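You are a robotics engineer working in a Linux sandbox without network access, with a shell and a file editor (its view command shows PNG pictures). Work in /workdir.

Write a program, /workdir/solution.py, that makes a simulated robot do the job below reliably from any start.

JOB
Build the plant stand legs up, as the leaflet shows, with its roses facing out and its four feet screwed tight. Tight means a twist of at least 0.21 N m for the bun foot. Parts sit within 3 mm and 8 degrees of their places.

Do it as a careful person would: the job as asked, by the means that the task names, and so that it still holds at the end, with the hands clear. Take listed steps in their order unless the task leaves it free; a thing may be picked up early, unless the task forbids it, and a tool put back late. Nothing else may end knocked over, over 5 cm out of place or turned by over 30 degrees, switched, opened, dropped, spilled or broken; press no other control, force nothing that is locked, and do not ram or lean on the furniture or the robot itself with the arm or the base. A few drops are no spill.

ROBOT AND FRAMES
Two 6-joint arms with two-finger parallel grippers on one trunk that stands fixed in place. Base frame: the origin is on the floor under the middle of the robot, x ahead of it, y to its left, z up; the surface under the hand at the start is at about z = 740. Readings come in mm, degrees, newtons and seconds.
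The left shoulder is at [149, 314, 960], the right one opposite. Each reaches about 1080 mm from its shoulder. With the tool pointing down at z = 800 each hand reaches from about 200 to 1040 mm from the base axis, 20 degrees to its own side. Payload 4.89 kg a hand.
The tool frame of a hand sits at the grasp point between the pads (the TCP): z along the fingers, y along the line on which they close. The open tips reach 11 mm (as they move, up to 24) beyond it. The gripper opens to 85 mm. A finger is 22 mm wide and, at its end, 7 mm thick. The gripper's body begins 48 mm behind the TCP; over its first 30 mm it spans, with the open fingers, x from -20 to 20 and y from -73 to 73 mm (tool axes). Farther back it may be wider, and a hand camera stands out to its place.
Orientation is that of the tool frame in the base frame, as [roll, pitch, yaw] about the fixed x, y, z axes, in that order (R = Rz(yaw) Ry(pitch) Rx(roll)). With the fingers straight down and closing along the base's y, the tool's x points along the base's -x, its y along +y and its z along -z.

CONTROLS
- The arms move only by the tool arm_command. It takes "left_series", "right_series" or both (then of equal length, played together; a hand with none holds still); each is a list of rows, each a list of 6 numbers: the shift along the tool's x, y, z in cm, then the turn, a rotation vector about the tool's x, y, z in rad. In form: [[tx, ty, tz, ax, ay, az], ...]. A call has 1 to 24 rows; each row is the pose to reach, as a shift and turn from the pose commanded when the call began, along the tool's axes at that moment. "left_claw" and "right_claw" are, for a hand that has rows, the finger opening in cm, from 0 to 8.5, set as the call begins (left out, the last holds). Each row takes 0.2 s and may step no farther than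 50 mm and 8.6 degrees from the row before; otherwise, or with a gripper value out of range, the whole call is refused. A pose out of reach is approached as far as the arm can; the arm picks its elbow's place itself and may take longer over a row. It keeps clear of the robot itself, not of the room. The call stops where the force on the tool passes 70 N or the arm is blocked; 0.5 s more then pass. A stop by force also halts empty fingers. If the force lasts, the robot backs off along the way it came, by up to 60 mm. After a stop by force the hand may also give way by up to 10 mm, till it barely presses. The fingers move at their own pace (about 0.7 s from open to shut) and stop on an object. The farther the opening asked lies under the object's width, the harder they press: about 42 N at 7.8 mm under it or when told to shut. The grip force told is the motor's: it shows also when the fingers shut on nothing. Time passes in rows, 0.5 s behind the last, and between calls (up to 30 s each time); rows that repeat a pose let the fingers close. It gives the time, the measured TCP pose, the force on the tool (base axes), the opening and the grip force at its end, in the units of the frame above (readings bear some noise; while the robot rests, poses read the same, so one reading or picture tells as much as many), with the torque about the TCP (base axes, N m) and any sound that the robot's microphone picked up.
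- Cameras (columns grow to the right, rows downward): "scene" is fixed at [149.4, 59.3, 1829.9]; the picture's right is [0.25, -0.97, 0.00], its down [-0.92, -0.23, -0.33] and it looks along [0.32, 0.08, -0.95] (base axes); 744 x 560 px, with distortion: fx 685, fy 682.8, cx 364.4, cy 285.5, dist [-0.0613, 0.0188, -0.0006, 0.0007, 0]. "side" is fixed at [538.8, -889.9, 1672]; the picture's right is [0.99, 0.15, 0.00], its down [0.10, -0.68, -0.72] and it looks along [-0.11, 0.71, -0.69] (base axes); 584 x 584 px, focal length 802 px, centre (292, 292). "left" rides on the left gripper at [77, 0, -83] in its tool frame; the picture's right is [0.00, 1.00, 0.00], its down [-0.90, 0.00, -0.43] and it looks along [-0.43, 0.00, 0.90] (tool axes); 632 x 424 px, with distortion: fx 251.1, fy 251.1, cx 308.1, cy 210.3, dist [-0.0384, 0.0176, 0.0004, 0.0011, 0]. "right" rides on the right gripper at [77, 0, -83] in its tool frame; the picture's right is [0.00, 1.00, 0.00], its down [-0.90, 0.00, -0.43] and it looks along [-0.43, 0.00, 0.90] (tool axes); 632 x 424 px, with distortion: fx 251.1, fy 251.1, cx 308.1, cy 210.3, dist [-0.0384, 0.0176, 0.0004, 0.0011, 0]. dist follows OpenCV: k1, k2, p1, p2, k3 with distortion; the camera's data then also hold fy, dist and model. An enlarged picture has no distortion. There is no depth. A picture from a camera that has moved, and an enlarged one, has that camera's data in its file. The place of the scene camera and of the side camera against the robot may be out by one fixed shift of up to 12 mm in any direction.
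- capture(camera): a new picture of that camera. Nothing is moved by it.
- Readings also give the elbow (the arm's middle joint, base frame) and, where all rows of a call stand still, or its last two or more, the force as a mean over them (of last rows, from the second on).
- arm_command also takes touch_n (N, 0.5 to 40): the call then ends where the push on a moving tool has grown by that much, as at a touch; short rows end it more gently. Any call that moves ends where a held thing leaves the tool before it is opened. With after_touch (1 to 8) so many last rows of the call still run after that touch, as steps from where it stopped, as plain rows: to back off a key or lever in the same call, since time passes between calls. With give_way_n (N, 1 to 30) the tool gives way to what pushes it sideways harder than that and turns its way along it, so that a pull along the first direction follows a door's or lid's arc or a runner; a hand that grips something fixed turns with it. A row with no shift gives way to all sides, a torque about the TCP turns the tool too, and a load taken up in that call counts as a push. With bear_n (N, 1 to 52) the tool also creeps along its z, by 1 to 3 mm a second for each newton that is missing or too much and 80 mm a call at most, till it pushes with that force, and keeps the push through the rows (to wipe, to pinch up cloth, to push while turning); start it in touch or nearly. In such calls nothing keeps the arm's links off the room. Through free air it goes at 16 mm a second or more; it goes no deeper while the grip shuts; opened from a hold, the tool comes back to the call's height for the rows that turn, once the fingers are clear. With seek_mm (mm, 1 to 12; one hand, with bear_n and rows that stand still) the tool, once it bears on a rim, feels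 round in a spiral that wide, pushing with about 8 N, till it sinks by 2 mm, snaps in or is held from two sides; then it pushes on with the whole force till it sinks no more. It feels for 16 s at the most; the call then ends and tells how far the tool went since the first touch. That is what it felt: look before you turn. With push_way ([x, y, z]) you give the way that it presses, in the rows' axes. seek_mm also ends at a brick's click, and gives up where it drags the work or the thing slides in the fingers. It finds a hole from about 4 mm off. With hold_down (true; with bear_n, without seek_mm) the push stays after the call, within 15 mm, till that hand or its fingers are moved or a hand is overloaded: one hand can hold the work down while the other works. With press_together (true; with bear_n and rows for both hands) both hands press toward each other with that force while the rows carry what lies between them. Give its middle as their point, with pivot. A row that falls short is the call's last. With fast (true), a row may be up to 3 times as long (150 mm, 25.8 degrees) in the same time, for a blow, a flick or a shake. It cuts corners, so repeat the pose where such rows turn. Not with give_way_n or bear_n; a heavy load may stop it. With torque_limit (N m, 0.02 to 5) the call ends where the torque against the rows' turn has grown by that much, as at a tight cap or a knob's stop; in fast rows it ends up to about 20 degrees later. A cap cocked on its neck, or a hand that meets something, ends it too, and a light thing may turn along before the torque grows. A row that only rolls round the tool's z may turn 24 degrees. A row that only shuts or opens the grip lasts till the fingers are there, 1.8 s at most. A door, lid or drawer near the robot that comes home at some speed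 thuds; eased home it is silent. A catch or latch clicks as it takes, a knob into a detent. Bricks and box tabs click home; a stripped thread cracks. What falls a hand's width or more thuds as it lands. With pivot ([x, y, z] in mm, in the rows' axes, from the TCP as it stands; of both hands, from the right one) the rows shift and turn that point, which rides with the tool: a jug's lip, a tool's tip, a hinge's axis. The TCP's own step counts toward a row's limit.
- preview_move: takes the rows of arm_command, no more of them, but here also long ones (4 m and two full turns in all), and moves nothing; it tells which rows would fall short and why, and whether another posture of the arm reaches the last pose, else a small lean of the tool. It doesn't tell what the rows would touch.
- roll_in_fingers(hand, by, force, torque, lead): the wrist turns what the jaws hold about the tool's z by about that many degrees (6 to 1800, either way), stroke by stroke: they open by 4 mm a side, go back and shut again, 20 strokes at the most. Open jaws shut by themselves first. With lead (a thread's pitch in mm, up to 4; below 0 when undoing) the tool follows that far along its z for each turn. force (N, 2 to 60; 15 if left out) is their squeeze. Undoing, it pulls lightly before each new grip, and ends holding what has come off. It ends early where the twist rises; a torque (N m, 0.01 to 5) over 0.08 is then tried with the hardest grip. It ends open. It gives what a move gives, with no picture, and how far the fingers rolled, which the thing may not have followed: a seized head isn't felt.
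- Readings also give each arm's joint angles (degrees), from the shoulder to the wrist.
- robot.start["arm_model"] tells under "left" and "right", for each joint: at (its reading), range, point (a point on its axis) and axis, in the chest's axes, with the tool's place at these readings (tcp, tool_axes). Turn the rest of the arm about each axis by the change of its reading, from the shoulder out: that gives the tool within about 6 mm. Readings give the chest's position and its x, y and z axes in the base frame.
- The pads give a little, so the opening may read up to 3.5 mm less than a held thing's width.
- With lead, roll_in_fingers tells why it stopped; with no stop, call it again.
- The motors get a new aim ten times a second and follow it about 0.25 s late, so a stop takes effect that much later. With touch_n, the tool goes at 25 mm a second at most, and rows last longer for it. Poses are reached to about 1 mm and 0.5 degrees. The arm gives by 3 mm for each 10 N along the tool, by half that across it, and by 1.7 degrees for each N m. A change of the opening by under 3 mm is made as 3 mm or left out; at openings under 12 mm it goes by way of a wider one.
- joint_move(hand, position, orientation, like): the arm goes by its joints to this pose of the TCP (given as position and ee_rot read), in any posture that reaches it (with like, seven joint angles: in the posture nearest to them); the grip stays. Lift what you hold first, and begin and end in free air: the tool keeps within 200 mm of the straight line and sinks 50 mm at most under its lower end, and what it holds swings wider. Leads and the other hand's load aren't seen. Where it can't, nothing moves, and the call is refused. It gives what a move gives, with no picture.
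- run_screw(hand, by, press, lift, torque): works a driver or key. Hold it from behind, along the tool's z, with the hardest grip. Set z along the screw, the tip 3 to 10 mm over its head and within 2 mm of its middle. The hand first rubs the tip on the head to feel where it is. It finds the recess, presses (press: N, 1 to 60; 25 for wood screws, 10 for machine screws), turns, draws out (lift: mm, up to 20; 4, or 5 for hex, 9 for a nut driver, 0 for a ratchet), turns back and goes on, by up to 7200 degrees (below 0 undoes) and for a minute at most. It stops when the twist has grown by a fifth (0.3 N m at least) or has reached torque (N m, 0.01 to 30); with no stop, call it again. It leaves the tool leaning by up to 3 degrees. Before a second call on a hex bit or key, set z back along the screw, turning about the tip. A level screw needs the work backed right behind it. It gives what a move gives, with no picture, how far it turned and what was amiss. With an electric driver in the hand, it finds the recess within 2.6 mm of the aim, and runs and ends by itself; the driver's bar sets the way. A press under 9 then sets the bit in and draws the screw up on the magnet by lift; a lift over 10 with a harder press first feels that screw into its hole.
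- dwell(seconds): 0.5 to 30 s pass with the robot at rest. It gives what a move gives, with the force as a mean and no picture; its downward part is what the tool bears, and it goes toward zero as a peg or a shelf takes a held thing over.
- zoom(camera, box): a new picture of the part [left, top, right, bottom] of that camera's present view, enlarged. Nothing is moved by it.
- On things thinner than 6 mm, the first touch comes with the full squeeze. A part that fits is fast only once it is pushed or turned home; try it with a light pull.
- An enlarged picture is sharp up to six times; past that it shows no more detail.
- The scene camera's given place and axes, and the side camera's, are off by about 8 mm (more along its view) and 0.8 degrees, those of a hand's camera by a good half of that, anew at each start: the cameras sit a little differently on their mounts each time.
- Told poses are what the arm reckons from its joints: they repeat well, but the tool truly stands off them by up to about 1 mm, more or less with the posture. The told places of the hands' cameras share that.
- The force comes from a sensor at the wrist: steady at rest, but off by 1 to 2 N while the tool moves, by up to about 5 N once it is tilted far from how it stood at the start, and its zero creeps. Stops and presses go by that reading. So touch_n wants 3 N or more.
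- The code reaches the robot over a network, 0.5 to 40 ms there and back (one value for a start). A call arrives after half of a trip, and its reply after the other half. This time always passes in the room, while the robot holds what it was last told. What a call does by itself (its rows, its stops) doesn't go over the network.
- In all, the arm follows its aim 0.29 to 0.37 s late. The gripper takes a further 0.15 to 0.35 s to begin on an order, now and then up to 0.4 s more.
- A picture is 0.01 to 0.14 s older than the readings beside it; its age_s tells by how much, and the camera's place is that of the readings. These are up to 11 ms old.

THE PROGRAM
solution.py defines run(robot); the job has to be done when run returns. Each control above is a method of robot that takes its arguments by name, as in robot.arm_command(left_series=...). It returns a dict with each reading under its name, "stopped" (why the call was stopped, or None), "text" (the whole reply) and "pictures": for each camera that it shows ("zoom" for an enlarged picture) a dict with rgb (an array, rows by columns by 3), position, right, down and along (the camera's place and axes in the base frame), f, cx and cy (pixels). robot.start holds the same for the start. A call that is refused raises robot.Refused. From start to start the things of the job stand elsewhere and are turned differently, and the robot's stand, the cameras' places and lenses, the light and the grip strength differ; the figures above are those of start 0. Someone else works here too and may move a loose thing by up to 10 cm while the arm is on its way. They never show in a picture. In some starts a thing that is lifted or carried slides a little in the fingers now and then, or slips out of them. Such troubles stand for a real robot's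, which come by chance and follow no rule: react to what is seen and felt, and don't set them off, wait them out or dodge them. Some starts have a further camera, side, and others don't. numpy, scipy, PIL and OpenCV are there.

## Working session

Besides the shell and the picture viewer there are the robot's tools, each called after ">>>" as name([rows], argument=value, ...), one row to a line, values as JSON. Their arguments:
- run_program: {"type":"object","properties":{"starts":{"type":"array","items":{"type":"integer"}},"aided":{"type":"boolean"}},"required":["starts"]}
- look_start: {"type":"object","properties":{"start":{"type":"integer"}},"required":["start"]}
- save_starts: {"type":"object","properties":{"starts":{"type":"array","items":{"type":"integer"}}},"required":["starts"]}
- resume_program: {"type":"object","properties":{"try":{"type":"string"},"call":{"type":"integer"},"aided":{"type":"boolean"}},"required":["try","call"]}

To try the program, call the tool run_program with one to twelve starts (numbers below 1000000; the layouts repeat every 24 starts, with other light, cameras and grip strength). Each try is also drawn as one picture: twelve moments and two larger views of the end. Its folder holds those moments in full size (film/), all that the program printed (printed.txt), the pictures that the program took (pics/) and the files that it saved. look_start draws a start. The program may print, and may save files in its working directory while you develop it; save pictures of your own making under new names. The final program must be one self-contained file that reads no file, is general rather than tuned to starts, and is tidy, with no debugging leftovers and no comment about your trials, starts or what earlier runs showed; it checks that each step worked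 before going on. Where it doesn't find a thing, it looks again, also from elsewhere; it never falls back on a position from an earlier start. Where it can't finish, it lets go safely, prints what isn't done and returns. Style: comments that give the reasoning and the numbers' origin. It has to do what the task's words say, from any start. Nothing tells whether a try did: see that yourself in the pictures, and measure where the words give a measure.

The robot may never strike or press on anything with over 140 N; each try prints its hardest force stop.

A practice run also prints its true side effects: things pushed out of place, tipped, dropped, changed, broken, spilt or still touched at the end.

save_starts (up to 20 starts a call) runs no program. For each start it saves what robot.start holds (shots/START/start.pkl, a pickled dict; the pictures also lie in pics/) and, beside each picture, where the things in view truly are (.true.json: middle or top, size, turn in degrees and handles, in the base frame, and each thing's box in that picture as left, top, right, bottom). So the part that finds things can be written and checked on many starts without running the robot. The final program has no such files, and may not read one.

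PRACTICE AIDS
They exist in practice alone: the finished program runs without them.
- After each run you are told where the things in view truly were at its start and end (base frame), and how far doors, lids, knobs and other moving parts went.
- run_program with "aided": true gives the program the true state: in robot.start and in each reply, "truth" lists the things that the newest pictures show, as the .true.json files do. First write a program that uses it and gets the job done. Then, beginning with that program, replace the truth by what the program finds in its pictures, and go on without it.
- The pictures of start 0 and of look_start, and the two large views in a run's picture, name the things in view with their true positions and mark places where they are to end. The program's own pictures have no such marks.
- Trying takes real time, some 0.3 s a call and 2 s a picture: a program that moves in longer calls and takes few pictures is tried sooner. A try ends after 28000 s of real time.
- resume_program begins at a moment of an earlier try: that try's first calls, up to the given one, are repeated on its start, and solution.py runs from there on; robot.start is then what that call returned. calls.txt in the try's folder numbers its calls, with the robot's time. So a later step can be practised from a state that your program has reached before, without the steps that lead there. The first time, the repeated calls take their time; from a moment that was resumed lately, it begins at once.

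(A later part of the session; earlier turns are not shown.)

```bash
cd /workdir; cat src/50_rig.py src/60_bench.py
```

```text
# ---------------------------------------------------------------- commanding the robot

class Trouble(Exception):
    """A step did not go as planned."""


class BadHold(Trouble):
    """Only the way in which a part sits in the fingers is amiss."""


class Rig:
    """The robot's controls, with the last readings and each hand's commanded pose."""

    def __init__(self, robot):
        self.robot, self.reading = robot, dict(robot.start)
        self.arms = {hand: Arm(hand, robot.start) for hand in HANDS}
        self.aim = {hand: self.pose(hand) for hand in HANDS}
        self.mounts = {camera: np.eye(4) for camera in HANDS + ("scene",)}
        self.lenses = {camera: View(camera, robot.start["pictures"][camera], self.mounts) for camera in self.mounts}
        # Where each hand's camera is told to sit in the tool frame.
        self.seats = {hand: inverse(self.aim[hand]) @ self.lenses[hand].told for hand in HANDS}

    def pose(self, hand):
        T = shift(*self.reading[hand + "_position"])
        T[:3, :3] = Rotation.from_euler("xyz", self.reading[hand + "_ee_rot"], degrees=True).as_matrix()
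        return T

    def joints(self, hand):
        # The third of the seven angles belongs to a joint that this arm doesn't have.
        return np.delete(self.reading[hand + "_joint angles"], 2)

    def opening(self, hand):
        return self.reading[hand + "_opening"]

    def force(self, hand):
        return np.array(self.reading[hand + "_ft_force"])

    def balls(self, hand):
        return self.arms[hand].place(self.joints(hand))[1][0]

    def call(self, control, **arguments):
        try:
            reply = getattr(self.robot, control)(**arguments)
        except self.robot.Refused as refusal:
            raise Trouble(f"the robot refused a move: {refusal}") from refusal
        self.reading.update(reply)
        return reply

    def torque(self, hand):
        """The torque about the TCP at rest; single readings scatter by 0.03 N m."""
        return np.mean([self.call("dwell", seconds=0.5)[hand + "_torque"] for _ in range(3)], 0)

    def _rows(self, hand, poses):
        return {hand + "_series": [(to_twist(inverse(self.aim[hand]) @ T) / [10, 10, 10, 1, 1, 1]).tolist() for T in poses]}

    def play(self, hand, poses, opening=None, **options):
        """Pass through tool poses; gives the reason for a stop, or None."""
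        if opening is not None:
            options[hand + "_claw"] = float(opening) / 10
        # A call takes 24 rows; 21 rows of 8 degrees keep its rotation vectors under half a turn.
        for first in range(0, len(poses), 21):
            rows = poses[first:first + 21]
            stopped = self.call("arm_command", **self._rows(hand, rows), **options)["stopped"]
            # The arm follows its aim to about 1 mm; after a stop or a larger miss, go on from where it is.
            miss, twist = apart(rows[-1], self.pose(hand))
            self.aim[hand] = self.pose(hand) if stopped or miss > 2.5 or twist > 1.5 else rows[-1]
            if stopped:
                return stopped
            if miss > 8 or twist > 5:
                return "fell short"
        return None

    def bear_down(self, hand, force, steps, **options):
        """Push straight down with a force while the tool goes through these sideways steps."""
        poses = [shift(*step) @ self.aim[hand] for step in steps]
        self.call("arm_command", **self._rows(hand, poses), bear_n=force, push_way=(-self.aim[hand][2, :3]).tolist(), **options)
        self.aim[hand] = self.pose(hand)

    def glide(self, hand, goal, stride=25.0, **options):
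        """Move the tool in a straight line; gives the reason for a stop, or None."""
        return self.play(hand, straight(self.aim[hand], goal, stride), **options)

    def grip(self, hand, opening):
        """Open or shut the fingers and wait for them; gives the opening reached."""
        self.play(hand, [self.aim[hand]], opening)
        for _ in range(4):
            before = self.opening(hand)
            self.play(hand, [self.aim[hand]])
            if abs(self.opening(hand) - before) < 0.5:
                break
        return self.opening(hand)

    def follow(self, hand, way, goal, opening=None):
        """Go through a list of joint angles and end at the pose that the last of them stands for."""
        Q = np.vstack([np.linspace(a, b, int(np.abs(b - a).max() * 2) + 2) for a, b in zip(way, way[1:])])
        poses = self.arms[hand].place(Q)[0]
        # Rows of at most 38 mm and 7.5 degrees, and a short first and last one for a soft start and stop.
        steps = np.array([apart(A, B) for A, B in zip(poses, poses[1:])])
        progress = np.r_[0, np.cumsum(np.maximum((steps / [34, 6.5]).max(1), np.abs(np.diff(Q, axis=0)).max(1) / 8))]
        n = int(progress[-1]) + 1
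        marks = (np.arange(n) + 0.5) / n * progress[-1]
        rows = [poses[k] for k in np.searchsorted(progress, marks)]
        stopped = self.play(hand, rows + [goal], opening)
        if stopped:
            raise Trouble(f"the {hand} arm stopped on its way: {stopped}")

    def lens(self, camera, tool=None):
        """The camera's whole view, without a new picture; a hand's camera as it is with the tool there."""
        view = self.lenses[camera]
        if camera in HANDS:
            view.told = (self.pose(camera) if tool is None else tool) @ self.seats[camera]
        return view

    def look(self, camera, points=None):
        """A new picture: the whole view, or enlarged so that it just holds these points."""
        if points is None:
            picture = self.robot.capture(camera=camera)["pictures"][camera]
        else:
            lens = self.lens(camera)
            size = np.array(lens.rgb.shape[1::-1], float)
            uv = np.clip(lens.project(points), 0, size)
            # Pictures gain no detail beyond six times.
            half = size / 2 * np.clip((np.ptp(uv, axis=0) / size).max(), 1 / 6, 1)
            middle = np.clip((uv.min(0) + uv.max(0)) / 2, half, size - half)
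            picture = self._zoom(camera, middle - half, middle + half)
        return self._view(camera, picture)

    def _view(self, camera, picture):
        """A picture's view, with the parts of the robot that are in the way marked."""
        view = View(camera, picture, self.mounts)
        if camera in HANDS:
            view.tool = view.told @ inverse(self.seats[camera])
            view.cover_fingers(self.opening(camera), 1.5)
        else:
            for ball in np.vstack([self.balls(hand) for hand in HANDS]):
                view.cover(ball[:3] + ring_marks(0, 0, 0, ball[3] + 12, 1, 12)[:, :3] @ view.pose[:3, :3].T)
        return view

    def _zoom(self, camera, low, high):
        return self.robot.zoom(camera=camera, box=np.r_[low, high].tolist())["pictures"]["zoom"]

    def mosaic(self, points, zoom=2.6):
        """One large scene picture, pieced together from enlarged ones that cover these points."""
        lens = self.lens("scene")
        size = np.array(lens.rgb.shape[1::-1], float)
        uv = lens.project(points[lens.shows(points, 0)])
        low, high = np.maximum(uv.min(0) - 10, 0), np.minimum(uv.max(0) + 10, size)
        tile = size / zoom
        counts = np.ceil((high - low) / (tile - 8)).astype(int)
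        canvas = None
        for corner in itertools.product(*(np.linspace(a, b, n) for a, b, n in zip(low, high - tile, counts))):
            corner = np.clip(corner, 0, size - tile)
            if not np.any(np.all((uv > corner) & (uv < corner + tile), 1)):
                continue
            piece = self._zoom("scene", corner, corner + tile)
            if canvas is None:
                # Enlarged pictures share the camera's axes, so they differ only by scale and shift.
                centre = (lens.centre - low + 12) * zoom
                canvas = dict(piece, f=lens.focal[0] * zoom, cx=centre[0], cy=centre[1])
                canvas["open"] = np.zeros(((high - low + 24) * zoom).astype(int)[::-1], np.uint8)
                canvas["rgb"] = np.zeros(canvas["open"].shape + (3,), np.uint8)
            scale = canvas["f"] / piece["f"]
            offset = centre - 0.5 - scale * (np.array([piece["cx"], piece["cy"]]) - 0.5)
            for layer, content in (("rgb", piece["rgb"]), ("open", np.ones(piece["rgb"].shape[:2], np.uint8))):
                cv2.warpAffine(np.ascontiguousarray(content), np.c_[scale * np.eye(2), offset], canvas["open"].shape[::-1],
                               canvas[layer], cv2.INTER_LINEAR, cv2.BORDER_TRANSPARENT)
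        canvas["open"] = cv2.erode(canvas["open"], np.ones((9, 9), np.uint8))
        return self._view("scene", canvas)


# ---------------------------------------------------------------- the bench
# Its frame lies at the top's front left corner, x toward the back wall; the top stretches along -y.

TABLE_HEIGHT, BENCH_DEPTH = 740.0, 600.0
KIT_WIDTH = 1000.0      # the stretch of the bench, from its left end, on which parts are looked for
BACK_ROW = 375.0        # leaflets stand behind this line
BENCH = Shape(boxes=[box(0, BENCH_DEPTH, -1600, 0, -30, 0)], step=12, bevel=1.0)
# The left wall stands 3 to 6 mm off the top.
WALLS = Shape(hidden=[box(BENCH_DEPTH, 900, -2500, 300, -800, 1500), box(-1500, 900, 2, 300, -800, 1500)])
# Until the things on the bench are known, all of it counts as filled to the rods' or a leaflet's height.
UNKNOWN = Shape(hidden=[box(0, BENCH_DEPTH, -1600, 0, 0, ROD_TIP), box(BACK_ROW, BENCH_DEPTH, -1600, 0, 0, 265)])
BEYOND = Shape(hidden=[box(0, BENCH_DEPTH, -1600, -KIT_WIDTH, 0, 120), box(BACK_ROW, BENCH_DEPTH, -1600, -KIT_WIDTH, 0, 265)])


def grid(xs, ys, z=0.0):
    return np.stack(np.broadcast_arrays(xs[:, None], ys[None, :], z), -1)


def kit_area(bench, step=25.0, z=0.0):
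    return apply(bench, grid(np.arange(0, BENCH_DEPTH + 1, step), np.arange(-KIT_WIDTH, 1, step), z).reshape(-1, 3))


def ramp(values, low, high):
    return np.clip((values - low) / (high - low), 0, 1)


def tones(rgb):
    """Shade, warmth and greenness as logarithms, in which a change of the light is a mere offset."""
    return np.log(rgb + 8) @ np.array([[1 / 3, 1, -0.5], [1 / 3, 0, 1], [1 / 3, -1, -0.5]], np.float32)


def behind(eye, points, balls):
    """Which points a set of balls hides from the eye; there may be several sets."""
    offset = (balls[..., :3] - eye).astype(np.float32)
    along = offset @ unit(points - eye).astype(np.float32).T
    return np.any(along ** 2 > np.sum(offset ** 2, -1, keepdims=True) - balls[..., 3:] ** 2, -2)


def find_bench(view):
    """Where the top's own colour ends along three sides, with brighter, warmer walls at the left and behind."""
    rows, columns = view.rgb.shape[:2]
    middle = tones(view.rgb[rows // 4:-rows // 4, columns // 4:-columns // 4]).reshape(-1, 3)
    middle = middle[middle[:, 0] < np.median(middle[:, 0])]
    top = np.median(middle[middle[:, 1] < np.median(middle[:, 1])], 0)

    def search(frames, xs, ys, strictness):
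        step = xs[1] - xs[0]
        depth, length, best = round(BENCH_DEPTH / step), int(900 / step), []
        for frame in frames:
            points = apply(frame, grid(xs, ys))
            tone, seen = tones(view.colours(points)) - top, view.clear(points)
            like_top = cv2.blur(np.float32(norm(tone * [1.2, 12, 12]) < 1), (3, 3)) * seen
            along_x, along_y = (np.roll(tone, -1, k) - np.roll(tone, 1, k) for k in (0, 1))
            end = np.clip(along_y @ [2.5, 4, 0] - 0.15, 0, 1) * np.roll(like_top, 2, 1)
            back = np.clip(along_x @ [2.5, 4, 0] - 0.15, 0, 1) * np.roll(like_top, 2, 0)
            front = np.clip(5 * np.abs(along_x[..., 0]) - 0.3, 0, 1) * np.roll(like_top, -2, 0)
            # The leaflet's edges are long bright steps too, but more of the top lies beyond them.
            beyond = strictness * cv2.blur(like_top, (5, 5))
            end, back = end - np.roll(beyond, -6, 1), back - np.roll(beyond, -6, 0)
            end, back, front = np.cumsum(end * seen, 0), np.cumsum(back * seen, 1), np.cumsum(front * seen, 1)
            back, front = (sums[:, length:] - sums[:, :-length] for sums in (back, front))
            merit = (end[depth:] - end[:-depth])[:, length:] + back[depth:] + 0.7 * front[:-depth]
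            i, j = np.unravel_index(merit.argmax(), merit.shape)
            best.append((merit[i, j], frame @ shift(xs[i], ys[j + length])))
        return max(best, key=lambda b: b[0])[1]

    rough = search([shift(z=TABLE_HEIGHT) @ turn("z", a) for a in range(-70, 71, 2)],
                   np.arange(-100, 1500, 10.0), np.arange(-900, 1300, 10.0), 1.5)
    return search([rough @ turn("z", a) for a in np.arange(-2, 2.1, 0.25)],
                  np.arange(-30, 630, 3.0), np.arange(-930, 30, 3.0), 0.0)


def rest_poses(arm, other, bench, eye):
    """Tool poses and joint angles for an idle arm, best first: out of the scene camera's and the other arm's way."""
    def reachable(which, points):
        poses = [hand_pose(p, heading(which.shoulder - p)) for p in points]
        return [(T, q) for T in poses for q in [which.solve(T)] if q is not None]

    base = shift(*arm.shoulder[:2])
    found = reachable(arm, [apply(base @ turn("z", bearing), [radius, 0, z]) for bearing, radius, z in
                            itertools.product(range(-120, 121, 15), (260, 330, 420, 520), (1000, 1070, 1150))])
    balls = arm.place([q for _, q in found])[1]
    hidden = behind(eye, np.vstack([kit_area(bench, 50), kit_area(bench, 100, 100)]), balls).mean(1)
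    work = kit_area(bench, 130, 150)
    work = reachable(other, work[apply(inverse(bench), work)[:, 0] < BACK_ROW + 30])
    crowding = np.zeros(len(found))
    for _, q in work:
        crowding += ramp(-ball_gap(balls[:, 6::2], other.place(q)[1][0, 6::2]), -110, -40) / len(work)
    toward = norm(np.array([T[:2, 3] for T, _ in found]) - apply(bench, [200, -450, 0])[:2])
    return [found[k] for k in np.argsort(3000 * hidden + 600 * crowding + 0.1 * toward)]
```

```bash
cd /workdir; cat src/65_survey.py src/70_site.py
```

```text
# ---------------------------------------------------------------- finding things in a picture

class Kind:
    """A kind of thing: its shape and paint, how many there are, and the ways in which it can rest.

    A rest is (tilts, period): turns that give about the same outline, and after how many degrees
    about the vertical that outline repeats (0 for a round one). The first rest is the usual one.
    `least` is the share of its lines that a picture has to show for the thing to count as found.
    """

    def __init__(self, name, shape, paint, count, rests, least=0.5):
        self.name, self.shape, self.paint, self.count, self.least = name, shape, paint, count, least
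        self.skin = shape.skin(6)
        self.rests = [([self.resting(T) for T in tilts], period) for tilts, period in rests]

    def resting(self, tilt):
        """The pose, tilted so, that puts the middle over the origin and the lowest point at its height."""
        x, y, _ = apply(tilt, self.shape.middle * [0, 0, 1])
        return shift(-x, -y, -apply(tilt, self.shape.hull)[:, 2].min()) @ tilt


class Thing:
    def __init__(self, kind, pose, support=1.0):
        self.kind, self.shape, self.pose, self.support = kind, kind.shape, pose, support
        # Once the thing is built in: where it belongs and where it was seen, in the stand's frame.
        self.seat = self.place = None
        self.times_gripped = 0

    @property
    def middle(self):
        return apply(self.pose, self.shape.middle)

    def solid(self, margin):
        return EASEL if self.kind is SHEET else self.shape, self.pose, margin


def spun(tilts, *angles):
    return [turn("z", a) @ T for T in tilts for a in angles]


LEVEL, FLIPPED = np.eye(4), turn("x", 180)
RAIL_FLIP = shift(z=RAIL_HEIGHT) @ FLIPPED
TOP = Kind("top", STAND, "top", 1, [([LEVEL], 90)])
PEGS = Kind("peg board", PEG_BOARD, "wood", 1, [([LEVEL], 90)], 0.3)
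RACKS = Kind("rack", RACK, "wood", 1, [([LEVEL], 180)], 0.25)
SHEET = Kind("leaflet", LEAFLET, "white", 1, [([turn("z", -90) @ turn("x", LEAFLET_SLOPE)], 360)])
BLOCKS = Kind("corner block", BLOCK, "white", 4,
              [([LEVEL], 90), (spun([turn("x", 90), turn("x", -90)], 0, 180), 180)], 0.6)
APRONS = Kind("apron", APRON, "white", 4, [([LEVEL], 180), ([turn("x", -90), turn("x", 90)], 180)])
# A leg lies on its beads, its narrow end 3 degrees down.
LEGS = Kind("leg", LEG, "white", 4, [([LEVEL], 0), (spun([turn("y", 92.5)], 0, 180), 180), ([FLIPPED], 0)], 0.48)
RAILS = Kind("cross rail", RAIL, "green", 2, [([LEVEL], 180), (spun([turn("x", 90)], 0, 180), 180)])
FEET = Kind("bun foot", FOOT, "white", 4, [([LEVEL], 0), ([FLIPPED], 0), ([turn("y", 90)], 360)], 0.66)
PARTS, LONG = (BLOCKS, APRONS, LEGS, RAILS, FEET), (APRONS, RAILS)


class TopView:
    """A picture laid out flat on the bench and sorted by paint: +1 is that paint, -1 is not, 0 is not known."""

    CELL, ORIGIN = 1.5, np.array([-30.0, -KIT_WIDTH])

    def __init__(self, view, bench):
        self.view, self.bench = view, bench
        cells = grid(np.arange(-30, BENCH_DEPTH + 30, self.CELL), np.arange(-KIT_WIDTH, 30, self.CELL))
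        points = apply(bench, cells)
        self.seen = view.clear(points) & (view.pixel(points) < 2.3) & (BENCH.distance(cells - [0, 0, 15]) < -3)
        tone = tones(view.colours(points))
        shade, warmth, green = np.moveaxis(tone - self._top_tone(tone), -1, 0)
        # Measured against the bench: white paint is about 0.15 warmer, the top's pine 0.37, the holders' wood 0.54.
        wood, painted = ramp(warmth, 0.32, 0.45), ramp(green, 0.07, 0.13)
        bright = ramp(shade + 1.5 * np.clip(warmth, 0, 0.2), 0.15, 0.45)
        # A white face in the shade is no brighter than the bench, but tinted otherwise.
        shaded = 0.55 * ramp(np.hypot(warmth, 2 * green), 0.04, 0.09)
        paints = {"white": np.maximum(bright * (1 - painted), shaded) * (1 - wood), "green": painted * (1 - wood),
                  "wood": wood, "top": bright * (1 - painted) * ramp(-warmth, -0.56, -0.48)}
        self.paints = {name: np.float32((2 * share - 1) * self.seen) for name, share in paints.items()}
        self.paints["wood"][paints["white"] > 0.5] = 0
        # Shadows darken the bench but hardly tint it.
        self.strange = self.seen & ((shade > 0.3) | (shade < -0.9) | (np.hypot(warmth / 2, green) > 0.1))

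    def _top_tone(self, tone):
        """The tone that the bare bench has round each cell, followed from its shaded parts into the lamp's light."""
        coarse, seen = tone[::4, ::4], self.seen[::4, ::4]
        if not seen.any():
            return tone
        local = usual = np.median(coarse[seen & (coarse[..., 0] <= np.percentile(coarse[seen][:, 0], 30))], 0)
        for darker, brighter in [(-1, 0.3)] + [(-0.35, 0.2)] * 6:
            off = coarse - local
            bare = seen & (norm(off[..., 1:]) < 0.07) & (off[..., 0] > darker) & (off[..., 0] < brighter)
            layers = np.float32(np.dstack([coarse, bare]) * bare[..., None])
            sums = cv2.GaussianBlur(layers, (0, 0), 4) + 0.03 * cv2.GaussianBlur(layers, (0, 0), 15)
            local = (sums[..., :3] + 1e-5 * usual) / (sums[..., 3:] + 1e-5)
        return cv2.resize(local, tone.shape[1::-1])

    def cell(self, points):
        """Row and column at which points show."""
        eye, points = apply(inverse(self.bench), self.view.eye), apply(inverse(self.bench), points)
        flat = eye[:2] + (points[..., :2] - eye[:2]) * eye[2] / np.maximum(eye[2] - points[..., 2:], 20)
        return (flat - self.ORIGIN) / self.CELL

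    def frame(self, cell):
        """A frame on the bench at a row and column."""
        return self.bench @ shift(*(self.ORIGIN + self.CELL * np.array(cell)))

    def draw(self, mask, shape, T, corner=(0, 0)):
        for piece in shape.pieces:
            outline = np.rint(16 * (self.cell(apply(T, piece)) - corner)[:, ::-1]).astype(np.int32)
            cv2.fillConvexPoly(mask, cv2.convexHull(outline), 1, shift=4)
        return mask

    def blank(self, thing):
        """What a known thing covers says nothing about others."""
        mask = self.draw(np.zeros(self.seen.shape, np.uint8), thing.shape, thing.pose)
        mask = cv2.dilate(mask, np.ones((3, 3), np.uint8)) > 0
        for name, paint in self.paints.items():
            # White parts stand on the wooden holders.
            if thing.kind.paint != "wood" or name == "wood":
                paint[mask] = 0
        self.strange &= cv2.dilate(np.uint8(mask), np.ones((7, 7), np.uint8)) == 0

    def patches(self, paint, least):
        """Bounds (rows, columns) of the patches of a paint that cover at least that area."""
        mask = cv2.morphologyEx(np.uint8(self.paints[paint] > 0.2), cv2.MORPH_OPEN, np.ones((3, 3), np.uint8))
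        # Aprons cut the rack into pieces.
        bridge = 33 if paint == "wood" else 3
        stats = cv2.connectedComponentsWithStats(cv2.dilate(mask, np.ones((bridge, bridge), np.uint8)))[2][1:]
        return [np.array([[y, x], [y + h, x + w]]) for x, y, w, h, area in stats if area * self.CELL ** 2 >= least]

    def match(self, kind, tilt, yaws, bounds):
        """The pose at which a thing's outline best covers its paint within bounds, and a merit up to 1."""
        middle, best = bounds.mean(0), (-1.0, None)
        for yaw in yaws:
            T = self.frame(middle) @ turn("z", yaw) @ tilt
            cells = self.cell(apply(T, kind.shape.hull))
            corner = np.floor(cells.min(0)) - 3
            inside = self.draw(np.zeros(np.int32(cells.max(0) - corner) + 5, np.uint8), kind.shape, T, corner)
            rim = cv2.dilate(inside, np.ones((5, 5), np.uint8)) - inside
            # The outline may slide till its middle is at the bounds' edge; a rim of other colours counts for it.
            size = np.array(inside.shape)
            low, high = bounds[0] - size // 2, bounds[1] + size // 2 + 1
            window = cv2.getRectSubPix(self.paints[kind.paint], tuple((high - low)[::-1].tolist()),
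                                       tuple(((low + high - 1) / 2)[::-1].tolist()))
            template = np.float32(0.7 * inside / inside.sum() - 0.3 * rim / rim.sum())
            _, merit, _, at = cv2.minMaxLoc(cv2.matchTemplate(window, template, cv2.TM_CCORR))
            if merit > best[0]:
                best = merit, self.frame(middle + low + at[::-1] - corner) @ turn("z", yaw)
        return best


def yaws_for(kind, period):
    """Yaws so close that the ends of the thing are never more than 3 mm off."""
    return np.linspace(0, period, int(np.radians(period) * kind.shape.radius / 6) + 1, endpoint=False)


def lying_freedom(mm, degrees):
    """A thing on a level surface can shift along it and turn about the vertical."""
    return spreads([mm, mm, 0.2], [0.1, 0.1, degrees])


def find_things(top, kinds, known, wanted, tumbled=False, refuted=()):
    """Explain the picture's patches, the likeliest first; adds to `known` and gives what it found.

    `wanted` maps each kind to how many are missing. With `tumbled`, rests other than the usual count too.
    `refuted` are things that a closer look has not borne out.
    """
    found, tried, proposals = [], [], {}
    while True:
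        offers = []
        for kind in (k for k in kinds if wanted[k] > sum(t.kind is k for t in found)):
            size = np.sort(np.ptp(kind.shape.bounds, axis=0))
            for bounds in top.patches(kind.paint, 0.3 * size[0] * size[1]):
                if norm(np.ptp(bounds, axis=0)) * top.CELL < 0.45 * size[1 + (size[2] > 100)]:
                    continue
                for n, (tilts, period) in enumerate(kind.rests if tumbled else kind.rests[:1 + (kind is LEGS)]):
                    key = (kind, n, bounds.tobytes())
                    if key not in proposals:
                        proposals[key] = top.match(kind, tilts[0], yaws_for(kind, period), bounds)
                    if proposals[key][0] > 0.25 and key not in tried:
                        offers.append((proposals[key][0], key, tilts, proposals[key][1]))
        if not offers:
            return found
        _, key, tilts, frame = max(offers, key=lambda offer: offer[0])
        # Several kinds may cover the same spot about equally well; their edges decide.
        rivals = [o for o in offers if norm(o[3][:2, 3] - frame[:2, 3]) < 40 and o[0] > proposals[key][0] - 0.15]
        tried += [o[1] for o in rivals]
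        thing = max((confirm(top.view, key[0], frame, tilts, known) for _, key, tilts, frame in rivals), key=lambda t: t.support)
        least = thing.kind.least + 0.25 * any(t.kind is thing.kind and norm(t.middle - thing.middle) < 12 for t in refuted)
        if thing.support > least and not any(overlap(thing, other) for other in known):
            found.append(thing)
            known.append(thing)
            top.blank(thing)
            tried = [k for k in tried if k not in [o[1] for o in rivals] or k[0] is thing.kind]


def overlap(a, b):
    shape, T, _ = b.solid(0.0)
    return shape.distance(apply(inverse(T) @ a.pose, a.shape.middle + 0.5 * (a.shape.hull - a.shape.middle))).min() < -3.5


def confirm(view, kind, frame, tilts, known):
    """The best edge fit of a thing whose outline shows at this frame on the bench."""
    for base in known:
        if base.kind in (TOP, PEGS, RACKS) and kind in PARTS:
            # What would cut into a board stands on it, and so is nearer to the camera than it seemed.
            board, skin = base.shape.boxes[0], apply(inverse(base.pose) @ frame @ tilts[0], kind.skin)
            if np.any(np.all((skin[:, :2] > board[0, :2] + 4) & (skin[:, :2] < board[1, :2] - 4), 1) & (skin[:, 2] < board[1, 2])):
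                ray = view.eye - frame[:3, 3]
                frame = shift(*ray * board[1, 2] / ray[2]) @ frame
                break
    others = screens(known, frame[:3, 3])
    return max((examine(view, kind, frame @ tilt, lying_freedom(4, 6), 5, others) for tilt in tilts), key=lambda t: t.support)


def examine(view, kind, T, freedom, reach, others):
    """Fit a loose thing to its edges, and again if it then proves to be turned the other way round."""
    T, support = fit([view], kind.shape, T, freedom, reach, others)
    turned = right_way_round(view, kind, T, others)
    if apart(T, turned)[1] > 1:
        T, support = fit([view], kind.shape, turned, freedom, 2.5, others)
    return Thing(kind, T, support)


def refit_held(views, shape, T, others, mm, degrees, reach):
    """Fit a part that sits between the pads, where it can only slide and turn; gives the proof and the pose."""
    pads = views[0].tool @ PADS
    T = fit(views, shape, T, spreads([mm, 0.6, mm], [0.4, degrees, 0.4]), reach, others, pads)[0]
    return Edges(views[0], shape, T, 1.2, others).proof(pads, [0, 2, 4]), T


def find_held(view, shape, T, others, drops, tips):
    """Look for a part in the fingers at pose T, and where it would be after these drops and tips."""
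    def merit(proof, U):
        # The best of fifty starts gains a little by chance alone, and one camera tells depth poorly.
        return proof - 0.04 - 0.004 * min(sum(apart(inverse(T) @ pads, inverse(U) @ pads)), 25)

    pads = view.tool @ PADS
    proof, _ = refit_held([view], shape, T, others, 1.0, 1.0, 2.5)
    if proof > 0.9:
        return proof, T
    starts = [shift(z=-drop) @ pads @ turn("y", tip) @ inverse(pads) @ T for drop in drops for tip in tips]
    moved = max((refit_held([view], shape, U, others, 2.0, 4.0, 3.5) for U in starts), key=lambda found: merit(*found))
    return moved if merit(*moved) > proof else (proof, T)


def screens(things, point, *without):
    """The solids that may hide what stands at a point."""
    return [t.solid(0.5) for t in things if t not in without and norm(t.middle - point) < t.shape.radius + 300]


def right_way_round(view, kind, T, others):
    """A part's outline hardly tells where its slots, its rose or its notch are; look at those alone."""
    if kind is BLOCKS and T[2, 2] > 0.7:
        poses = [T @ turn("z", a) for a in (0, 90, 180, 270)]
        return poses[np.argmax([Edges(view, SLOT_RIMS, U, 1.2, others).support() + 0.12 * (U is poses[0]) for U in poses])]
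    if kind is APRONS:
        poses = [T, T @ turn("z", 180)]
        return poses[np.argmax([rose_sign(view, U, others) for U in poses])]
    if kind is RAILS and abs(T[2, 2]) > 0.7:
        upright = T if T[2, 2] > 0 else T @ RAIL_FLIP
        notched = shows_notch(view, upright, others)
        return T if notched is None else upright if notched else upright @ RAIL_FLIP
    return T


def rose_sign(view, T, others):
    """Above 0 where the rose's place shows pink, below 0 where it is in plain sight and doesn't."""
    points = apply(T, np.array(list(itertools.product(range(-6, 7, 2), (-7, -8, -9), range(14, 26, 2)))))
    seen = view.clear(points) & in_sight(view.eye, points, [(APRON_BODY, T, 0.0), *others])
    if seen.sum() < 12:
        return 0.0
    # The rose is 0.25 less green than the white paint round it.
    paint = np.median(tones(view.colours(apply(T, grid(np.arange(-48, 49, 4.0), np.array([-3.0, 3.0]), APRON_HEIGHT))))[..., 2])
    pink = paint - np.percentile(tones(view.colours(points[None, seen]))[0, :, 2], 15)
    return (pink - 0.08) * seen.mean()


def shows_notch(view, T, others):
    """Whether a rail's upper face has steps across it near its middle; None where that is hidden."""
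    x = np.arange(-45, 45.1, 0.5)
    points = apply(T, grid(x, np.arange(-4, 5.0), RAIL_HEIGHT))
    middle = (np.abs(x) > 6) & (np.abs(x) < 15)
    seen = view.clear(points[:, 4]) & in_sight(view.eye, points[:, 4], others)
    if not seen[middle].all():
        return None
    shade = tones(view.colours(points))[..., 0].mean(1)
    steps = np.abs(np.roll(shade, 2) - np.roll(shade, -2))
    return steps[middle].max() > 0.04 + 2 * np.median(steps[seen])


def find_top(view, bench):
    """The stand's top; a camera that isn't calibrated yet shows it a little too high, low or tilted."""
    top = TopView(view, bench)
    area = np.int32((np.array([[80, -KIT_WIDTH + 100], [BACK_ROW - 40, -100]]) - top.ORIGIN) / top.CELL)
    T = top.match(TOP, LEVEL, yaws_for(TOP, 90), area)[1]
    for reach in (8, 3):
        T, support = fit([view], STAND, T, spreads([8, 8, 10], [0.8, 0.8, 4]), reach)
    ray = view.eye - T[:3, 3]
    return Thing(TOP, shift(*T[:3, 3] + ray * (bench[2, 3] - T[2, 3]) / ray[2]) @ turn("z", heading(T[:3, 0])), support)


def find_leaflet(top):
    """The sheet's lower edge: bench in front, white behind it, over the sheet's width."""
    strip = Kind("strip", Shape(hidden=[box(0, 12, -210, 210, 0, 0.1)]), "white", 1, [])
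    bounds = np.int32((np.array([[BACK_ROW - 40, -800], [BACK_ROW + 90, -210]]) - top.ORIGIN) / top.CELL)
    _, frame = top.match(strip, LEVEL, np.arange(-10, 11), bounds)
    T = frame @ turn("z", -90) @ turn("x", LEAFLET_SLOPE)
    # Wipe out the printed lines, which would pass for the sheet's edges.
    plain = copy.copy(top.view)
    plain.rgb = cv2.morphologyEx(plain.rgb, cv2.MORPH_CLOSE, np.ones((9, 9), np.uint8))
    for reach in (14, 5):
        T, support = fit([plain], LEAFLET, T, lying_freedom(10, 1.5), reach)
    return Thing(SHEET, T, support)


def find_clutter(top):
    """Boxes round whatever else stands on the bench."""
    mask = cv2.morphologyEx(np.uint8(top.strange), cv2.MORPH_OPEN, np.ones((7, 7), np.uint8))
    boxes = []
    for x, y, w, h, area in cv2.connectedComponentsWithStats(mask)[2][1:]:
        (u0, v0), (u1, v1) = top.ORIGIN + top.CELL * np.array([[y, x], [y + h, x + w]])
        # One view doesn't tell heights: large things in the back row count as leaflets, the rest as jars.
        if area * top.CELL ** 2 > 300:
            boxes.append(box(u0, u1, v0, v1, 0, 265 if u1 > BACK_ROW + 60 and area * top.CELL ** 2 > 4000 else 65))
    return [(Shape(hidden=[b]), top.bench, 3.0) for b in boxes]


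# ---------------------------------------------------------------- what is known of the work place

class Load:
    """A part in a hand: its pose in the tool's frame, the hold it was taken with, and the pose it rested in."""

    def __init__(self, part, hold, seated):
        self.part, self.hold, self.origin = part, hold, part.pose
        self.seated = self.taken = seated

    def tool_for(self, pose):
        return pose @ inverse(self.seated)

    def slip(self):
        """How far the part has slid and tipped since it was gripped."""
        return apart(inverse(self.taken) @ PADS, inverse(self.seated) @ PADS)


class Site:
    """The bench and the things on it, as last seen."""

    def __init__(self, bench):
        self.bench, self.things = bench, []
        self.clutter = [(UNKNOWN, bench, 10.0)]
        # Until the scene camera is calibrated, its shift and turn can put the walls this far off.
        self.doubt = 30.0
        # The cells of the bench that the pictures of the last survey showed.
        self.seen = None
        # The Load that each hand carries.
        self.loads = {}
        # Things that were not there when a hand came for them.
        self.refuted = []

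    @property
    def stand(self):
        return self.of(TOP)[0]

    def of(self, kind):
        return [t for t in self.things if t.kind is kind]

    def loose(self, *kinds):
        return [t for t in self.things if t.kind in kinds and t.seat is None and t not in self.carried()]

    def carried(self):
        return [load.part for load in self.loads.values()]

    def built_in(self):
        return [t for t in self.things if t.seat is not None]

    def missing(self):
        return {kind: kind.count - len(self.of(kind)) for kind in (PEGS, RACKS) + PARTS}

    def solids(self, *without):
        """Everything that the arms keep clear of, each with a margin for how well its place is known."""
        solids = [(BENCH, self.bench, 1.0), (WALLS, self.bench, 1.0 + self.doubt), (BEYOND, self.bench, 5.0), (TRUNK, LEVEL, 10.0)]
        for thing in self.things:
            if thing not in without and thing not in self.carried():
                solids.append(thing.solid(1.5 if thing.kind is TOP or thing.seat is not None else 2.5))
        return solids + self.clutter

    def neighbours(self, part):
        return tuple(sorted((t for t in self.loose(*PARTS) if t is not part), key=lambda t: norm(t.middle - part.middle)))

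    def on_stand(self, point):
        return np.abs(apply(inverse(self.stand.pose), point)[:2]).max() < 100

    def screens(self, thing):
        return screens(self.things, thing.middle, thing)

    def move_stand(self, T):
        self.stand.pose = T
        for part in self.built_in():
            part.pose = T @ part.place

    def stands_still(self, view, thing):
        """Whether a view shows a thing where it was last seen; None where it shows too little of it."""
        others = self.screens(thing)
        points = apply(thing.pose, thing.shape.hull)
        if view.pixel(thing.middle) > 1.5 or np.mean(view.clear(points) & in_sight(view.eye, points, others)) < 0.6:
            return None
        return fit([view], thing.shape, thing.pose, spreads([2, 2, 1], [0.3, 0.3, 2]), 3, others)[1] > 0.8 * thing.kind.least

    def take_in(self, view, tumbled):
        """Forget the things that have left their places, and find the missing ones; gives the view laid flat."""
        top = TopView(view, self.bench)
        if not self.of(SHEET):
            self.things.append(find_leaflet(top))
        for thing in self.loose(PEGS, RACKS, *PARTS):
            if self.stands_still(view, thing) is False:
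                self.things.remove(thing)
        for thing in self.things:
            if thing not in self.carried():
                top.blank(thing)
        find_things(top, (PEGS, RACKS), self.things, self.missing())
        find_things(top, PARTS, self.things, self.missing(), tumbled, self.refuted)
        return top

    def free_spots(self, part):
        """Frames on the bare bench with the room round them, the roomiest near the stand first."""
        cells = grid(np.arange(40, BENCH_DEPTH - 40, 15.0), np.arange(-KIT_WIDTH + 40, -40, 15.0)).reshape(-1, 3)
        index = np.int32((cells[:, :2] - TopView.ORIGIN) / TopView.CELL)
        cells = cells[self.seen[index[:, 0], index[:, 1]]]
        points = apply(self.bench, cells) + [0, 0, 4]
        room = np.minimum.reduce([cells[:, 0]] + [shape.distance(apply(inverse(T), points))
                                                  for shape, T, _ in self.solids(part) if shape is not BENCH])
        merit = np.minimum(room, part.shape.radius + 55) - 0.06 * norm(points - self.stand.pose[:3, 3])
        spots = []
        for k in np.argsort(-merit):
            if room[k] > 32 and all(norm(points[k, :2] - T[:2, 3]) > 50 for T in spots):
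                spots.append(self.bench @ shift(*cells[k]))
        return spots

    def has_room(self, part, T):
        """Whether a part at this pose is well on the bench and clear of everything else."""
        points = apply(T, part.kind.skin)
        return apply(inverse(self.bench), points)[:, 0].min() > 15 and all(
            shape.distance(apply(inverse(U), points)).min() > 14 for shape, U, _ in self.solids(part) if shape is not BENCH)
```

```bash
cd /workdir; cat src/75_plan.py
```

```text
# ---------------------------------------------------------------- choosing how to grip

HOVER = 60.0        # the hand stops this far over a grip; it clears the pegs and every part's top
SIGHT = 45.0        # with a part this far over a rod, the hand's camera sees the tip past it
SPARE = 16.0        # the fingers open this much wider than the part
LEAST_GAP = -2.0    # as a last resort the hand may use up this much of the obstacles' margins
NO_ARM = np.array([[0, 0, -1e4, 0]])


def raised(T, height):
    return shift(z=height) @ T


class Hold:
    """A way to grip a part: the tool's pose in the part's frame, the width between the pads, a cost."""

    def __init__(self, tool, width, cost, spare=SPARE):
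        self.tool, self.width, self.cost, self.opening = tool, width, cost, width + spare
        # Fingers that shut farther than this are empty; a block taken by its corners may turn to two thirds of that width.
        self.least = 0.55 * width


def holds(width, frames, rows):
    """Each row gives x and z of the point between the fingertips, the hand's lean, and the cost."""
    return [Hold(frame @ hand_pose((x, 0, z), 0, lean) @ shift(z=-tip_reach(width)), width, cost)
            for x, z, lean, cost in rows for frame in frames]


def both_ways(*rows):
    return [(sign * x, z, sign * lean, cost) for x, z, lean, cost in rows for sign in (1, -1)]


def turns(step):
    return [turn("z", a) for a in range(0, 360, step)]


# A block goes far down its rod, so the hand leans to let the rod pass between palm and camera, or behind the plug.
# An apron is taken off its middle, which puts the nearer rod's tip in the nook under the camera's stalk.
# A rail is taken beside its notch, the camera over one hole. The steep leans serve for far and fallen parts.
HOLDS = {
    BLOCKS: holds(32, turns(90), [(-4, 24, -20, 0), (-3, 18, 40, 4), (-5, 18, 55, 7), (5, 18, -60, 7), (0, 14, 0, 1),
                                  (-2, 15, 20, 2), (4, 16, -40, 3), (4, 24, -70, 9)] + both_ways((5, 27, 30, 8), (5, 26, 45, 9))),
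    APRONS: holds(14, turns(180), [(22, 25, 0, 0), (0, 20, 0, 1), (-22, 20, 0, 2)] + both_ways(
        (-4, 20, 25, 3), (-8, 18, 45, 6), (42, 20, 0, 7), (38, 20, 25, 8), (35, 18, 45, 9), (35, 22, 62, 10))),
    LEGS: holds(27, [LEVEL], [(0, 57, 0, 0)] + both_ways((-6, 62, 20, 2), (-9, 62, 32, 3), (-12, 62, 45, 4), (-9, 66, 75, 9), *(
        (x, z + dz, lean, cost + abs(dz) / 7) for dz in (0, -20, 20) for x, z, lean, cost in
        ((-4, 58, 45, 5), (-6, 52, 60, 6), (-9, 45, 90, 3), (-6, 40, 120, 5), (-4, 34, 135, 6))))),
    RAILS: holds(20, [LEVEL, RAIL_FLIP], [(28, 2.5, 0, 0), (-28, 2.5, 0, 2)] + both_ways(
        (24, 6.6, 25, 4), (-24, 6.6, 25, 4), (24, 9.8, 45, 8), (-24, 9.8, 45, 8), (55, 2.5, 0, 6), (55, 6.6, 25, 10))),
    FEET: holds(32, [LEVEL], [(0, 3.5, 0, 0)] + both_ways(
        (-2.6, 6, 20, 2), (-3.5, 8.3, 32, 3), (-4.5, 10.3, 45, 4), (-5, 12, 57, 6), (-5, 13, 66, 8), (-9, 13, 90, 4), (-4.5, 16, 135, 6))),
}
# Turns that leave each part as it was.
SAME = {BLOCKS: [LEVEL, shift(z=BLOCK_HEIGHT) @ turn("z", 90) @ FLIPPED], LEGS: turns(12), FEET: turns(12), RAILS: turns(180),
        APRONS: [LEVEL, shift(z=APRON_HEIGHT) @ turn("y", 180)]}


# Where no usual hold fits, the pads may meet a part anywhere between these two points.
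SPINES = {BLOCKS: [(0, 0, 12), (0, 0, 29)], APRONS: [(-46, 0, 19.5), (46, 0, 19.5)], LEGS: [(0, 0, 15), (0, 0, 80)],
          RAILS: [(-100, 0, 6), (100, 0, 6)], FEET: [(0, 0, 12), (0, 0, 15)]}


class Grip:
    """One hand at a part that has a given pose.

    The hand comes and goes through the offsets in `out`; it lets go `early` above that pose.
    """

    def __init__(self, hand, hold, pose, out=(HOVER * UP,), early=0.0):
        self.hand, self.hold, self.pose, self.out, self.early = hand, hold, pose, list(out), early
        self.tool, self.cost = pose @ hold.tool, 0.0

    def way(self, stride=22.0):
        """Tool poses from the grip outward."""
        steps = [0 * UP]
        for offset in self.out:
            steps += list(np.linspace(steps[-1], offset, int(np.ceil(norm(offset - steps[-1]) / stride)) + 1)[1:])
        return [shift(*step) @ self.tool for step in steps]


def free_grip(hand, part, numbers):
    """A grip from five numbers between -1 and 1; the fingers always close level."""
    along, side, lean, deep, across = numbers
    a, b = apply(part.pose, SPINES[part.kind])
    # Something long that lies flat has to be taken across; a block may be taken by its corners.
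    side = heading(b - a) + 180 * (side < 0) if norm((b - a)[:2]) > 40 else 200 * side
    tool = hand_pose((a + b + along * (b - a)) / 2, side, 72 * lean)
    width = 2 * round(np.ptp(apply(part.pose, part.shape.hull) @ tool[:3, 1]) / 2)
    # The fingertips reach 4 to 14 mm past that point, and it stays 5 mm inside the pads' edges.
    tool = tool @ shift(6 * across, 0, 9 + 5 * deep - tip_reach(width))
    cost = abs(across) + 1.5 * (1 - deep) + abs(lean) + 0.02 * norm((b - a)[:2]) * abs(along)
    # A leg has to come straight off its peg, an apron out of its rack.
    clear = {LEGS: [24 * UP], APRONS: [12 * UP]}.get(part.kind, [])
    return Grip(hand, Hold(inverse(part.pose) @ tool, width, cost, 10), part.pose, clear)


class Planner:
    """Chooses hands and grips for the site as it is now; each check is made once."""

    def __init__(self, rig, site):
        self.rig, self.site = rig, site
        self.known = {}

    def _room(self, hand, without):
        return Room(self.rig.arms[hand], self.site.solids(*without), NO_ARM)

    @staticmethod
    def _gaps(room, grip, enough):
        """The open hand's gap to each obstacle on the way to a grip, and the joint angles there; None if out of reach."""
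        Q = []
        for T in grip.way():
            Q.append(room.arm.solve(raised(T, grip.early)))
            if Q[-1] is None:
                return None, None
        Q, skin = np.array(Q), hand_skin(grip.hold.opening)
        gaps = room.gaps(Q[:1], skin, enough)[0]
        if gaps.min() > -5 and len(Q) > 1:
            gaps = np.minimum(gaps, room.gaps(Q[1:], skin, enough).min(0))
        return gaps, Q

    def _best(self, hand, hold, poses, without, rise, early=0.0):
        """The cheapest of these poses for a hand to grip at, coming straight down from that height, or None."""
        room = self._room(hand, without)
        grips = []
        # With the camera toward the shoulder the wrist is in the middle of its range; try those first.
        for pose in sorted(poses, key=lambda T: (T @ hold.tool)[:3, 0] @ unit(T[:3, 3] - room.arm.shoulder)):
            grip = Grip(hand, hold, pose, [(rise - early) * UP], early)
            tilt = np.degrees(np.arccos(np.clip(-grip.tool[2, 2], -1, 1)))
            gaps, Q = self._gaps(room, grip, 8.0) if tilt < 77 and abs(grip.tool[2, 1]) < 0.3 else (None, None)
            if gaps is not None and gaps.min() > 0.5:
                gaps = np.minimum(gaps, room.gaps(Q[:1], hand_skin(hold.width), 8.0)[0])
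            if gaps is not None and gaps.min() > 0.5:
                # The arm needs play for corrections; fingertips close over the bench are no fault.
                strain = 0.5 * np.sum(8 - gaps[1:]) + 0.3 * max(15 - room.arm.play(Q), 0) + 0.005 * abs(Q[0, 5])
                grip.cost = strain + 0.03 * tilt + 0.2 * early
                grips.append(grip)
                if strain < 1.5 * len(grips):
                    break
        return min(grips, key=lambda g: g.cost, default=None)

    def squeeze_in(self, part, *without):
        """Search all ways of pinching a part for the one with most room; gives that room and the grip."""
        def room_at(grip):
            gaps, Q = self._gaps(room, grip, 12.0)
            if gaps is None:
                # Lead the search toward poses with the wrist nearer to the shoulder.
                return -100 - 0.1 * norm(apply(grip.tool, [0, 0, -room.arm.tool]) - shoulder), 0.0
            # The part itself and the bench only have to be missed, also as the tips swing forward in shutting.
            return min(gaps[2:].min(), 12 + 12 * min(gaps[:2].min() - 2, 0)), room.arm.play(Q)

        def fault(numbers):
            grip = free_grip(hand, part, numbers)
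            gap, play = room_at(grip)
            return grip.hold.cost - gap - 0.2 * min(play, 12)

        best = (-np.inf, None)
        for hand in sorted(HANDS, key=lambda h: norm(self.rig.arms[h].shoulder - part.middle)):
            room = Room(self.rig.arms[hand], [part.solid(0.0)] + self.site.solids(part, *without), NO_ARM)
            shoulder = room.arm.shoulder
            if best[0] > 6 or norm(shoulder - part.middle) > room.arm.reach:
                break
            numbers = differential_evolution(fault, [(-1, 1)] * 5, strategy="randtobest1bin", popsize=30, maxiter=40, tol=0,
                                             recombination=0.9, polish=False, seed=int(self.rig.reading["time"])).x
            grip = free_grip(hand, part, numbers)
            # The way out is the freest of straight up and eight slanting ones, for the hand and for the part.
            ways = [Grip(hand, grip.hold, part.pose, grip.out + [apply(turn("z", a), [r, 0, HOVER])])
                    for r, a in [(0, 0)] + [(45, a) for a in range(0, 360, 45)]]
            around, load = self._room(hand, (part, *without)), apply(inverse(grip.hold.tool), part.kind.skin)
            grip = max(ways, key=lambda g: room_at(g)[0] + min(around.gap_along(g.way(12)[1 + 2 * len(grip.out):], load), 2)
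                       + 0.3 * around.gap_along(g.way()[-1:], hand_skin(g.hold.opening), 20.0))
            best = max(best, (room_at(grip)[0], grip), key=lambda b: b[0])
        return best

    def _once(self, key, work):
            self.known[key] = work()

    def on_bench(self, hand, hold, part, pose, *without):
        """A grip on a part that rests at this pose, or None."""
        rise = HOVER
        if self.site.on_stand(apply(pose, part.shape.middle)):
            rise = max(HOVER, self.site.stand.pose[2, 3] + ROD_TIP + 20 - seat_height(part.kind, pose))
        return self._once((hand, hold, part, pose.tobytes(), without), lambda: self._best(
            hand, hold, [pose @ S for S in SAME[part.kind]], (part, *without), rise))

    def on_stand(self, hand, hold, kind, seat):
        """A grip with which a part goes to this seat, or None."""
        def work():
            pose = self.site.stand.pose @ seat
            poses, rise = [pose @ S for S in SAME[kind] if S[2, 2] > 0], ROD_TIP + SIGHT - seat_height(kind, seat)
            if kind is FEET and hold.tool[2, 2] > -0.999:
                # A foot is screwed on by the wrist, so the hand has to be on its axis.
                return None
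            grips = (self._best(hand, hold, poses, (), rise, early) for early in ((0, 7, 14, 21) if kind in (BLOCKS, APRONS) else (0,)))
            return min(itertools.islice(filter(None, grips), 2), key=lambda g: g.cost, default=None)
        return self._once((hand, hold, seat.tobytes()), work)

    def finishes(self, hand, hold, kind, seats):
        grips = [(self.on_stand(hand, hold, kind, seat), seat) for seat in seats]
        return min((g for g in grips if g[0]), key=lambda g: g[0].cost, default=None)

    def direct(self, parts, seats, busy):
        """The cheapest way from the bench straight to a seat: (part, pick, put, seat), or None."""
        best, least = None, np.inf
        for hold, hand in itertools.product(sorted(HOLDS[parts[0].kind], key=lambda h: h.cost), HANDS):
            cost = hold.cost + 3 * (hand != busy)
            for part in parts:
                pick = cost < least and self.on_bench(hand, hold, part, part.pose)
                put = pick and cost + pick.cost < least and self.finishes(hand, hold, part.kind, seats)
                if put and cost + pick.cost + put[0].cost < least:
                    best, least = (part, pick, *put), cost + pick.cost + put[0].cost
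        return best

    def picks(self, part, *without):
        grips = [self.on_bench(hand, hold, part, part.pose, *without) for hold in HOLDS[part.kind] for hand in HANDS]
        return sorted(filter(None, grips), key=lambda g: g.cost + g.hold.cost)

    def resting_places(self, part, tilts):
        """Poses in which a part can be set down on the bare bench, the better places first."""
        for spot, tilt in itertools.product(self.site.free_spots(part)[:14], tilts):
            round_here = part.kind in (LEGS, FEET) and abs(tilt[2, 2]) > 0.9
            for yaw in [LEVEL] if round_here else turns(30):
                if self.site.has_room(part, spot @ yaw @ tilt):
                    yield spot @ yaw @ tilt

    def set_down(self, part, picks, tilts, useful):
        """A way to a place on the bench at which `useful` gives a cost: (part, pick, put, None), or None."""
        best, least, found = None, np.inf, 0
        for pose in self.resting_places(part, tilts):
            for pick in picks[:6]:
                put = self.on_bench(pick.hand, pick.hold, part, pose)
                if put:
                    cost = pick.hold.cost + pick.cost + put.cost + useful(pose)
                    found += cost < np.inf
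                    if cost < least:
                        best, least = (part, pick, put, None), cost
                    break
            if found >= 8:
                break
        return best

    def regrip(self, part, seats):
        """A move after which the part can go straight to a seat; else one that leaves it nearer to upright."""
        kind, picks = part.kind, self.picks(part)
        if not picks:
            return None
        ends = [(hold.cost + put[0].cost, hand, hold) for hold in HOLDS[kind] for hand in HANDS
                for put in [self.finishes(hand, hold, kind, seats)] if put]
        ends.sort(key=lambda end: end[0])

        def finishing(pose):
            return next((cost + grip.cost for cost, hand, hold in ends
                         for grip in [self.on_bench(hand, hold, part, pose)] if grip), np.inf)

        upright, as_it_is = kind.resting(seats[0]), kind.resting(part.pose)
        lying = [tilts[0] for tilts, _ in kind.rests if abs(tilts[0][2, 2]) < 0.5 and part.pose[2, 2] < -0.5]
        for tilts in ([upright], [as_it_is], lying):
            plan = self.set_down(part, picks, tilts, finishing)
            if plan:
                return plan
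        return self.set_down(part, picks, lying, lambda pose: 0.0)

    def fetch(self, part, keep_from=(), depth=2):
        """A move that brings a part out into the open, or that first takes away a neighbour in the way of that."""
        picks, neighbours = self.picks(part), self.site.neighbours(part)
        if not picks:
            gap, pick = self.squeeze_in(part)
            wider, freer = self.squeeze_in(part, *neighbours) if gap < 6 and depth else (gap, pick)
            for other in neighbours if wider > max(gap + 2, LEAST_GAP) else ():
                in_the_way = self._gaps(Room(self.rig.arms[freer.hand], [other.solid(2.5)], NO_ARM), freer, 12.0)[0][0] < min(wider, 6)
                plan = in_the_way and self.fetch(other, (part, *keep_from), depth - 1)
                if plan:
                    return plan
            picks = [pick] if gap > LEAST_GAP else []

        def openness(pose):
            # In the open the plainest hold works, and the part is well away from where it was in the way.
            if any(norm(pose[:3, 3] - other.middle) < 180 for other in (part, *keep_from)):
                return np.inf
            return min((grip.cost for hand in HANDS for grip in [self.on_bench(hand, HOLDS[part.kind][0], part, pose)] if grip), default=20.0)

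        return picks and self.set_down(part, picks, [part.kind.resting(part.pose)], openness)

    def fetch_early(self):
        """A move for a part that no usual hold would reach any more past the finished stand, or None."""
        later = copy.copy(self.site)
        later.clutter = self.site.clutter + [(kind.shape, later.stand.pose @ seat, 1.5) for kind, seats, _ in STEPS for seat in seats]
        planner = Planner(self.rig, later)
        cut_off = (part for part in later.loose(*PARTS) if not any(
            planner.on_bench(hand, hold, part, part.pose, *later.neighbours(part)) for hold in HOLDS[part.kind] for hand in HANDS))
        return next(filter(None, map(self.fetch, cut_off)), None)

    def next_move(self, parts, seats, busy):
        def plans():
            yield not self.site.built_in() and self.fetch_early()
            yield self.direct(parts, seats, busy)
            yield from (self.regrip(part, seats) for part in parts)
            yield from map(self.fetch, parts)
        return next(filter(None, plans()), None)


# ---------------------------------------------------------------- the leaflet's steps
# Seats are poses in the top's frame.

def seat_height(kind, seat):
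    return apply(seat, kind.shape.hull)[:, 2].min()


def at_corners(z):
    return [turn("z", a) @ shift(-ROD_PITCH, -ROD_PITCH, z) for a in (0, 90, 180, 270)]


RAIL_SEAT = BOARD + BLOCK_HEIGHT + LEG_HEIGHT
# Each step gives the kind of part, the seats that it may take, and how many go on.
STEPS = [
    (BLOCKS, at_corners(BOARD), 4),
    (APRONS, [turn("z", a) @ shift(0, -ROD_PITCH, BOARD) for a in (0, 90, 180, 270)], 4),
    (LEGS, at_corners(BOARD + BLOCK_HEIGHT), 4),
    (RAILS, [turn("z", a) @ shift(z=RAIL_SEAT) for a in (45, 135)], 1),
    (RAILS, [turn("z", a) @ shift(z=RAIL_SEAT) @ RAIL_FLIP for a in (45, 135)], 1),
    (FEET, at_corners(RAIL_SEAT + RAIL_HEIGHT), 4),
]
```

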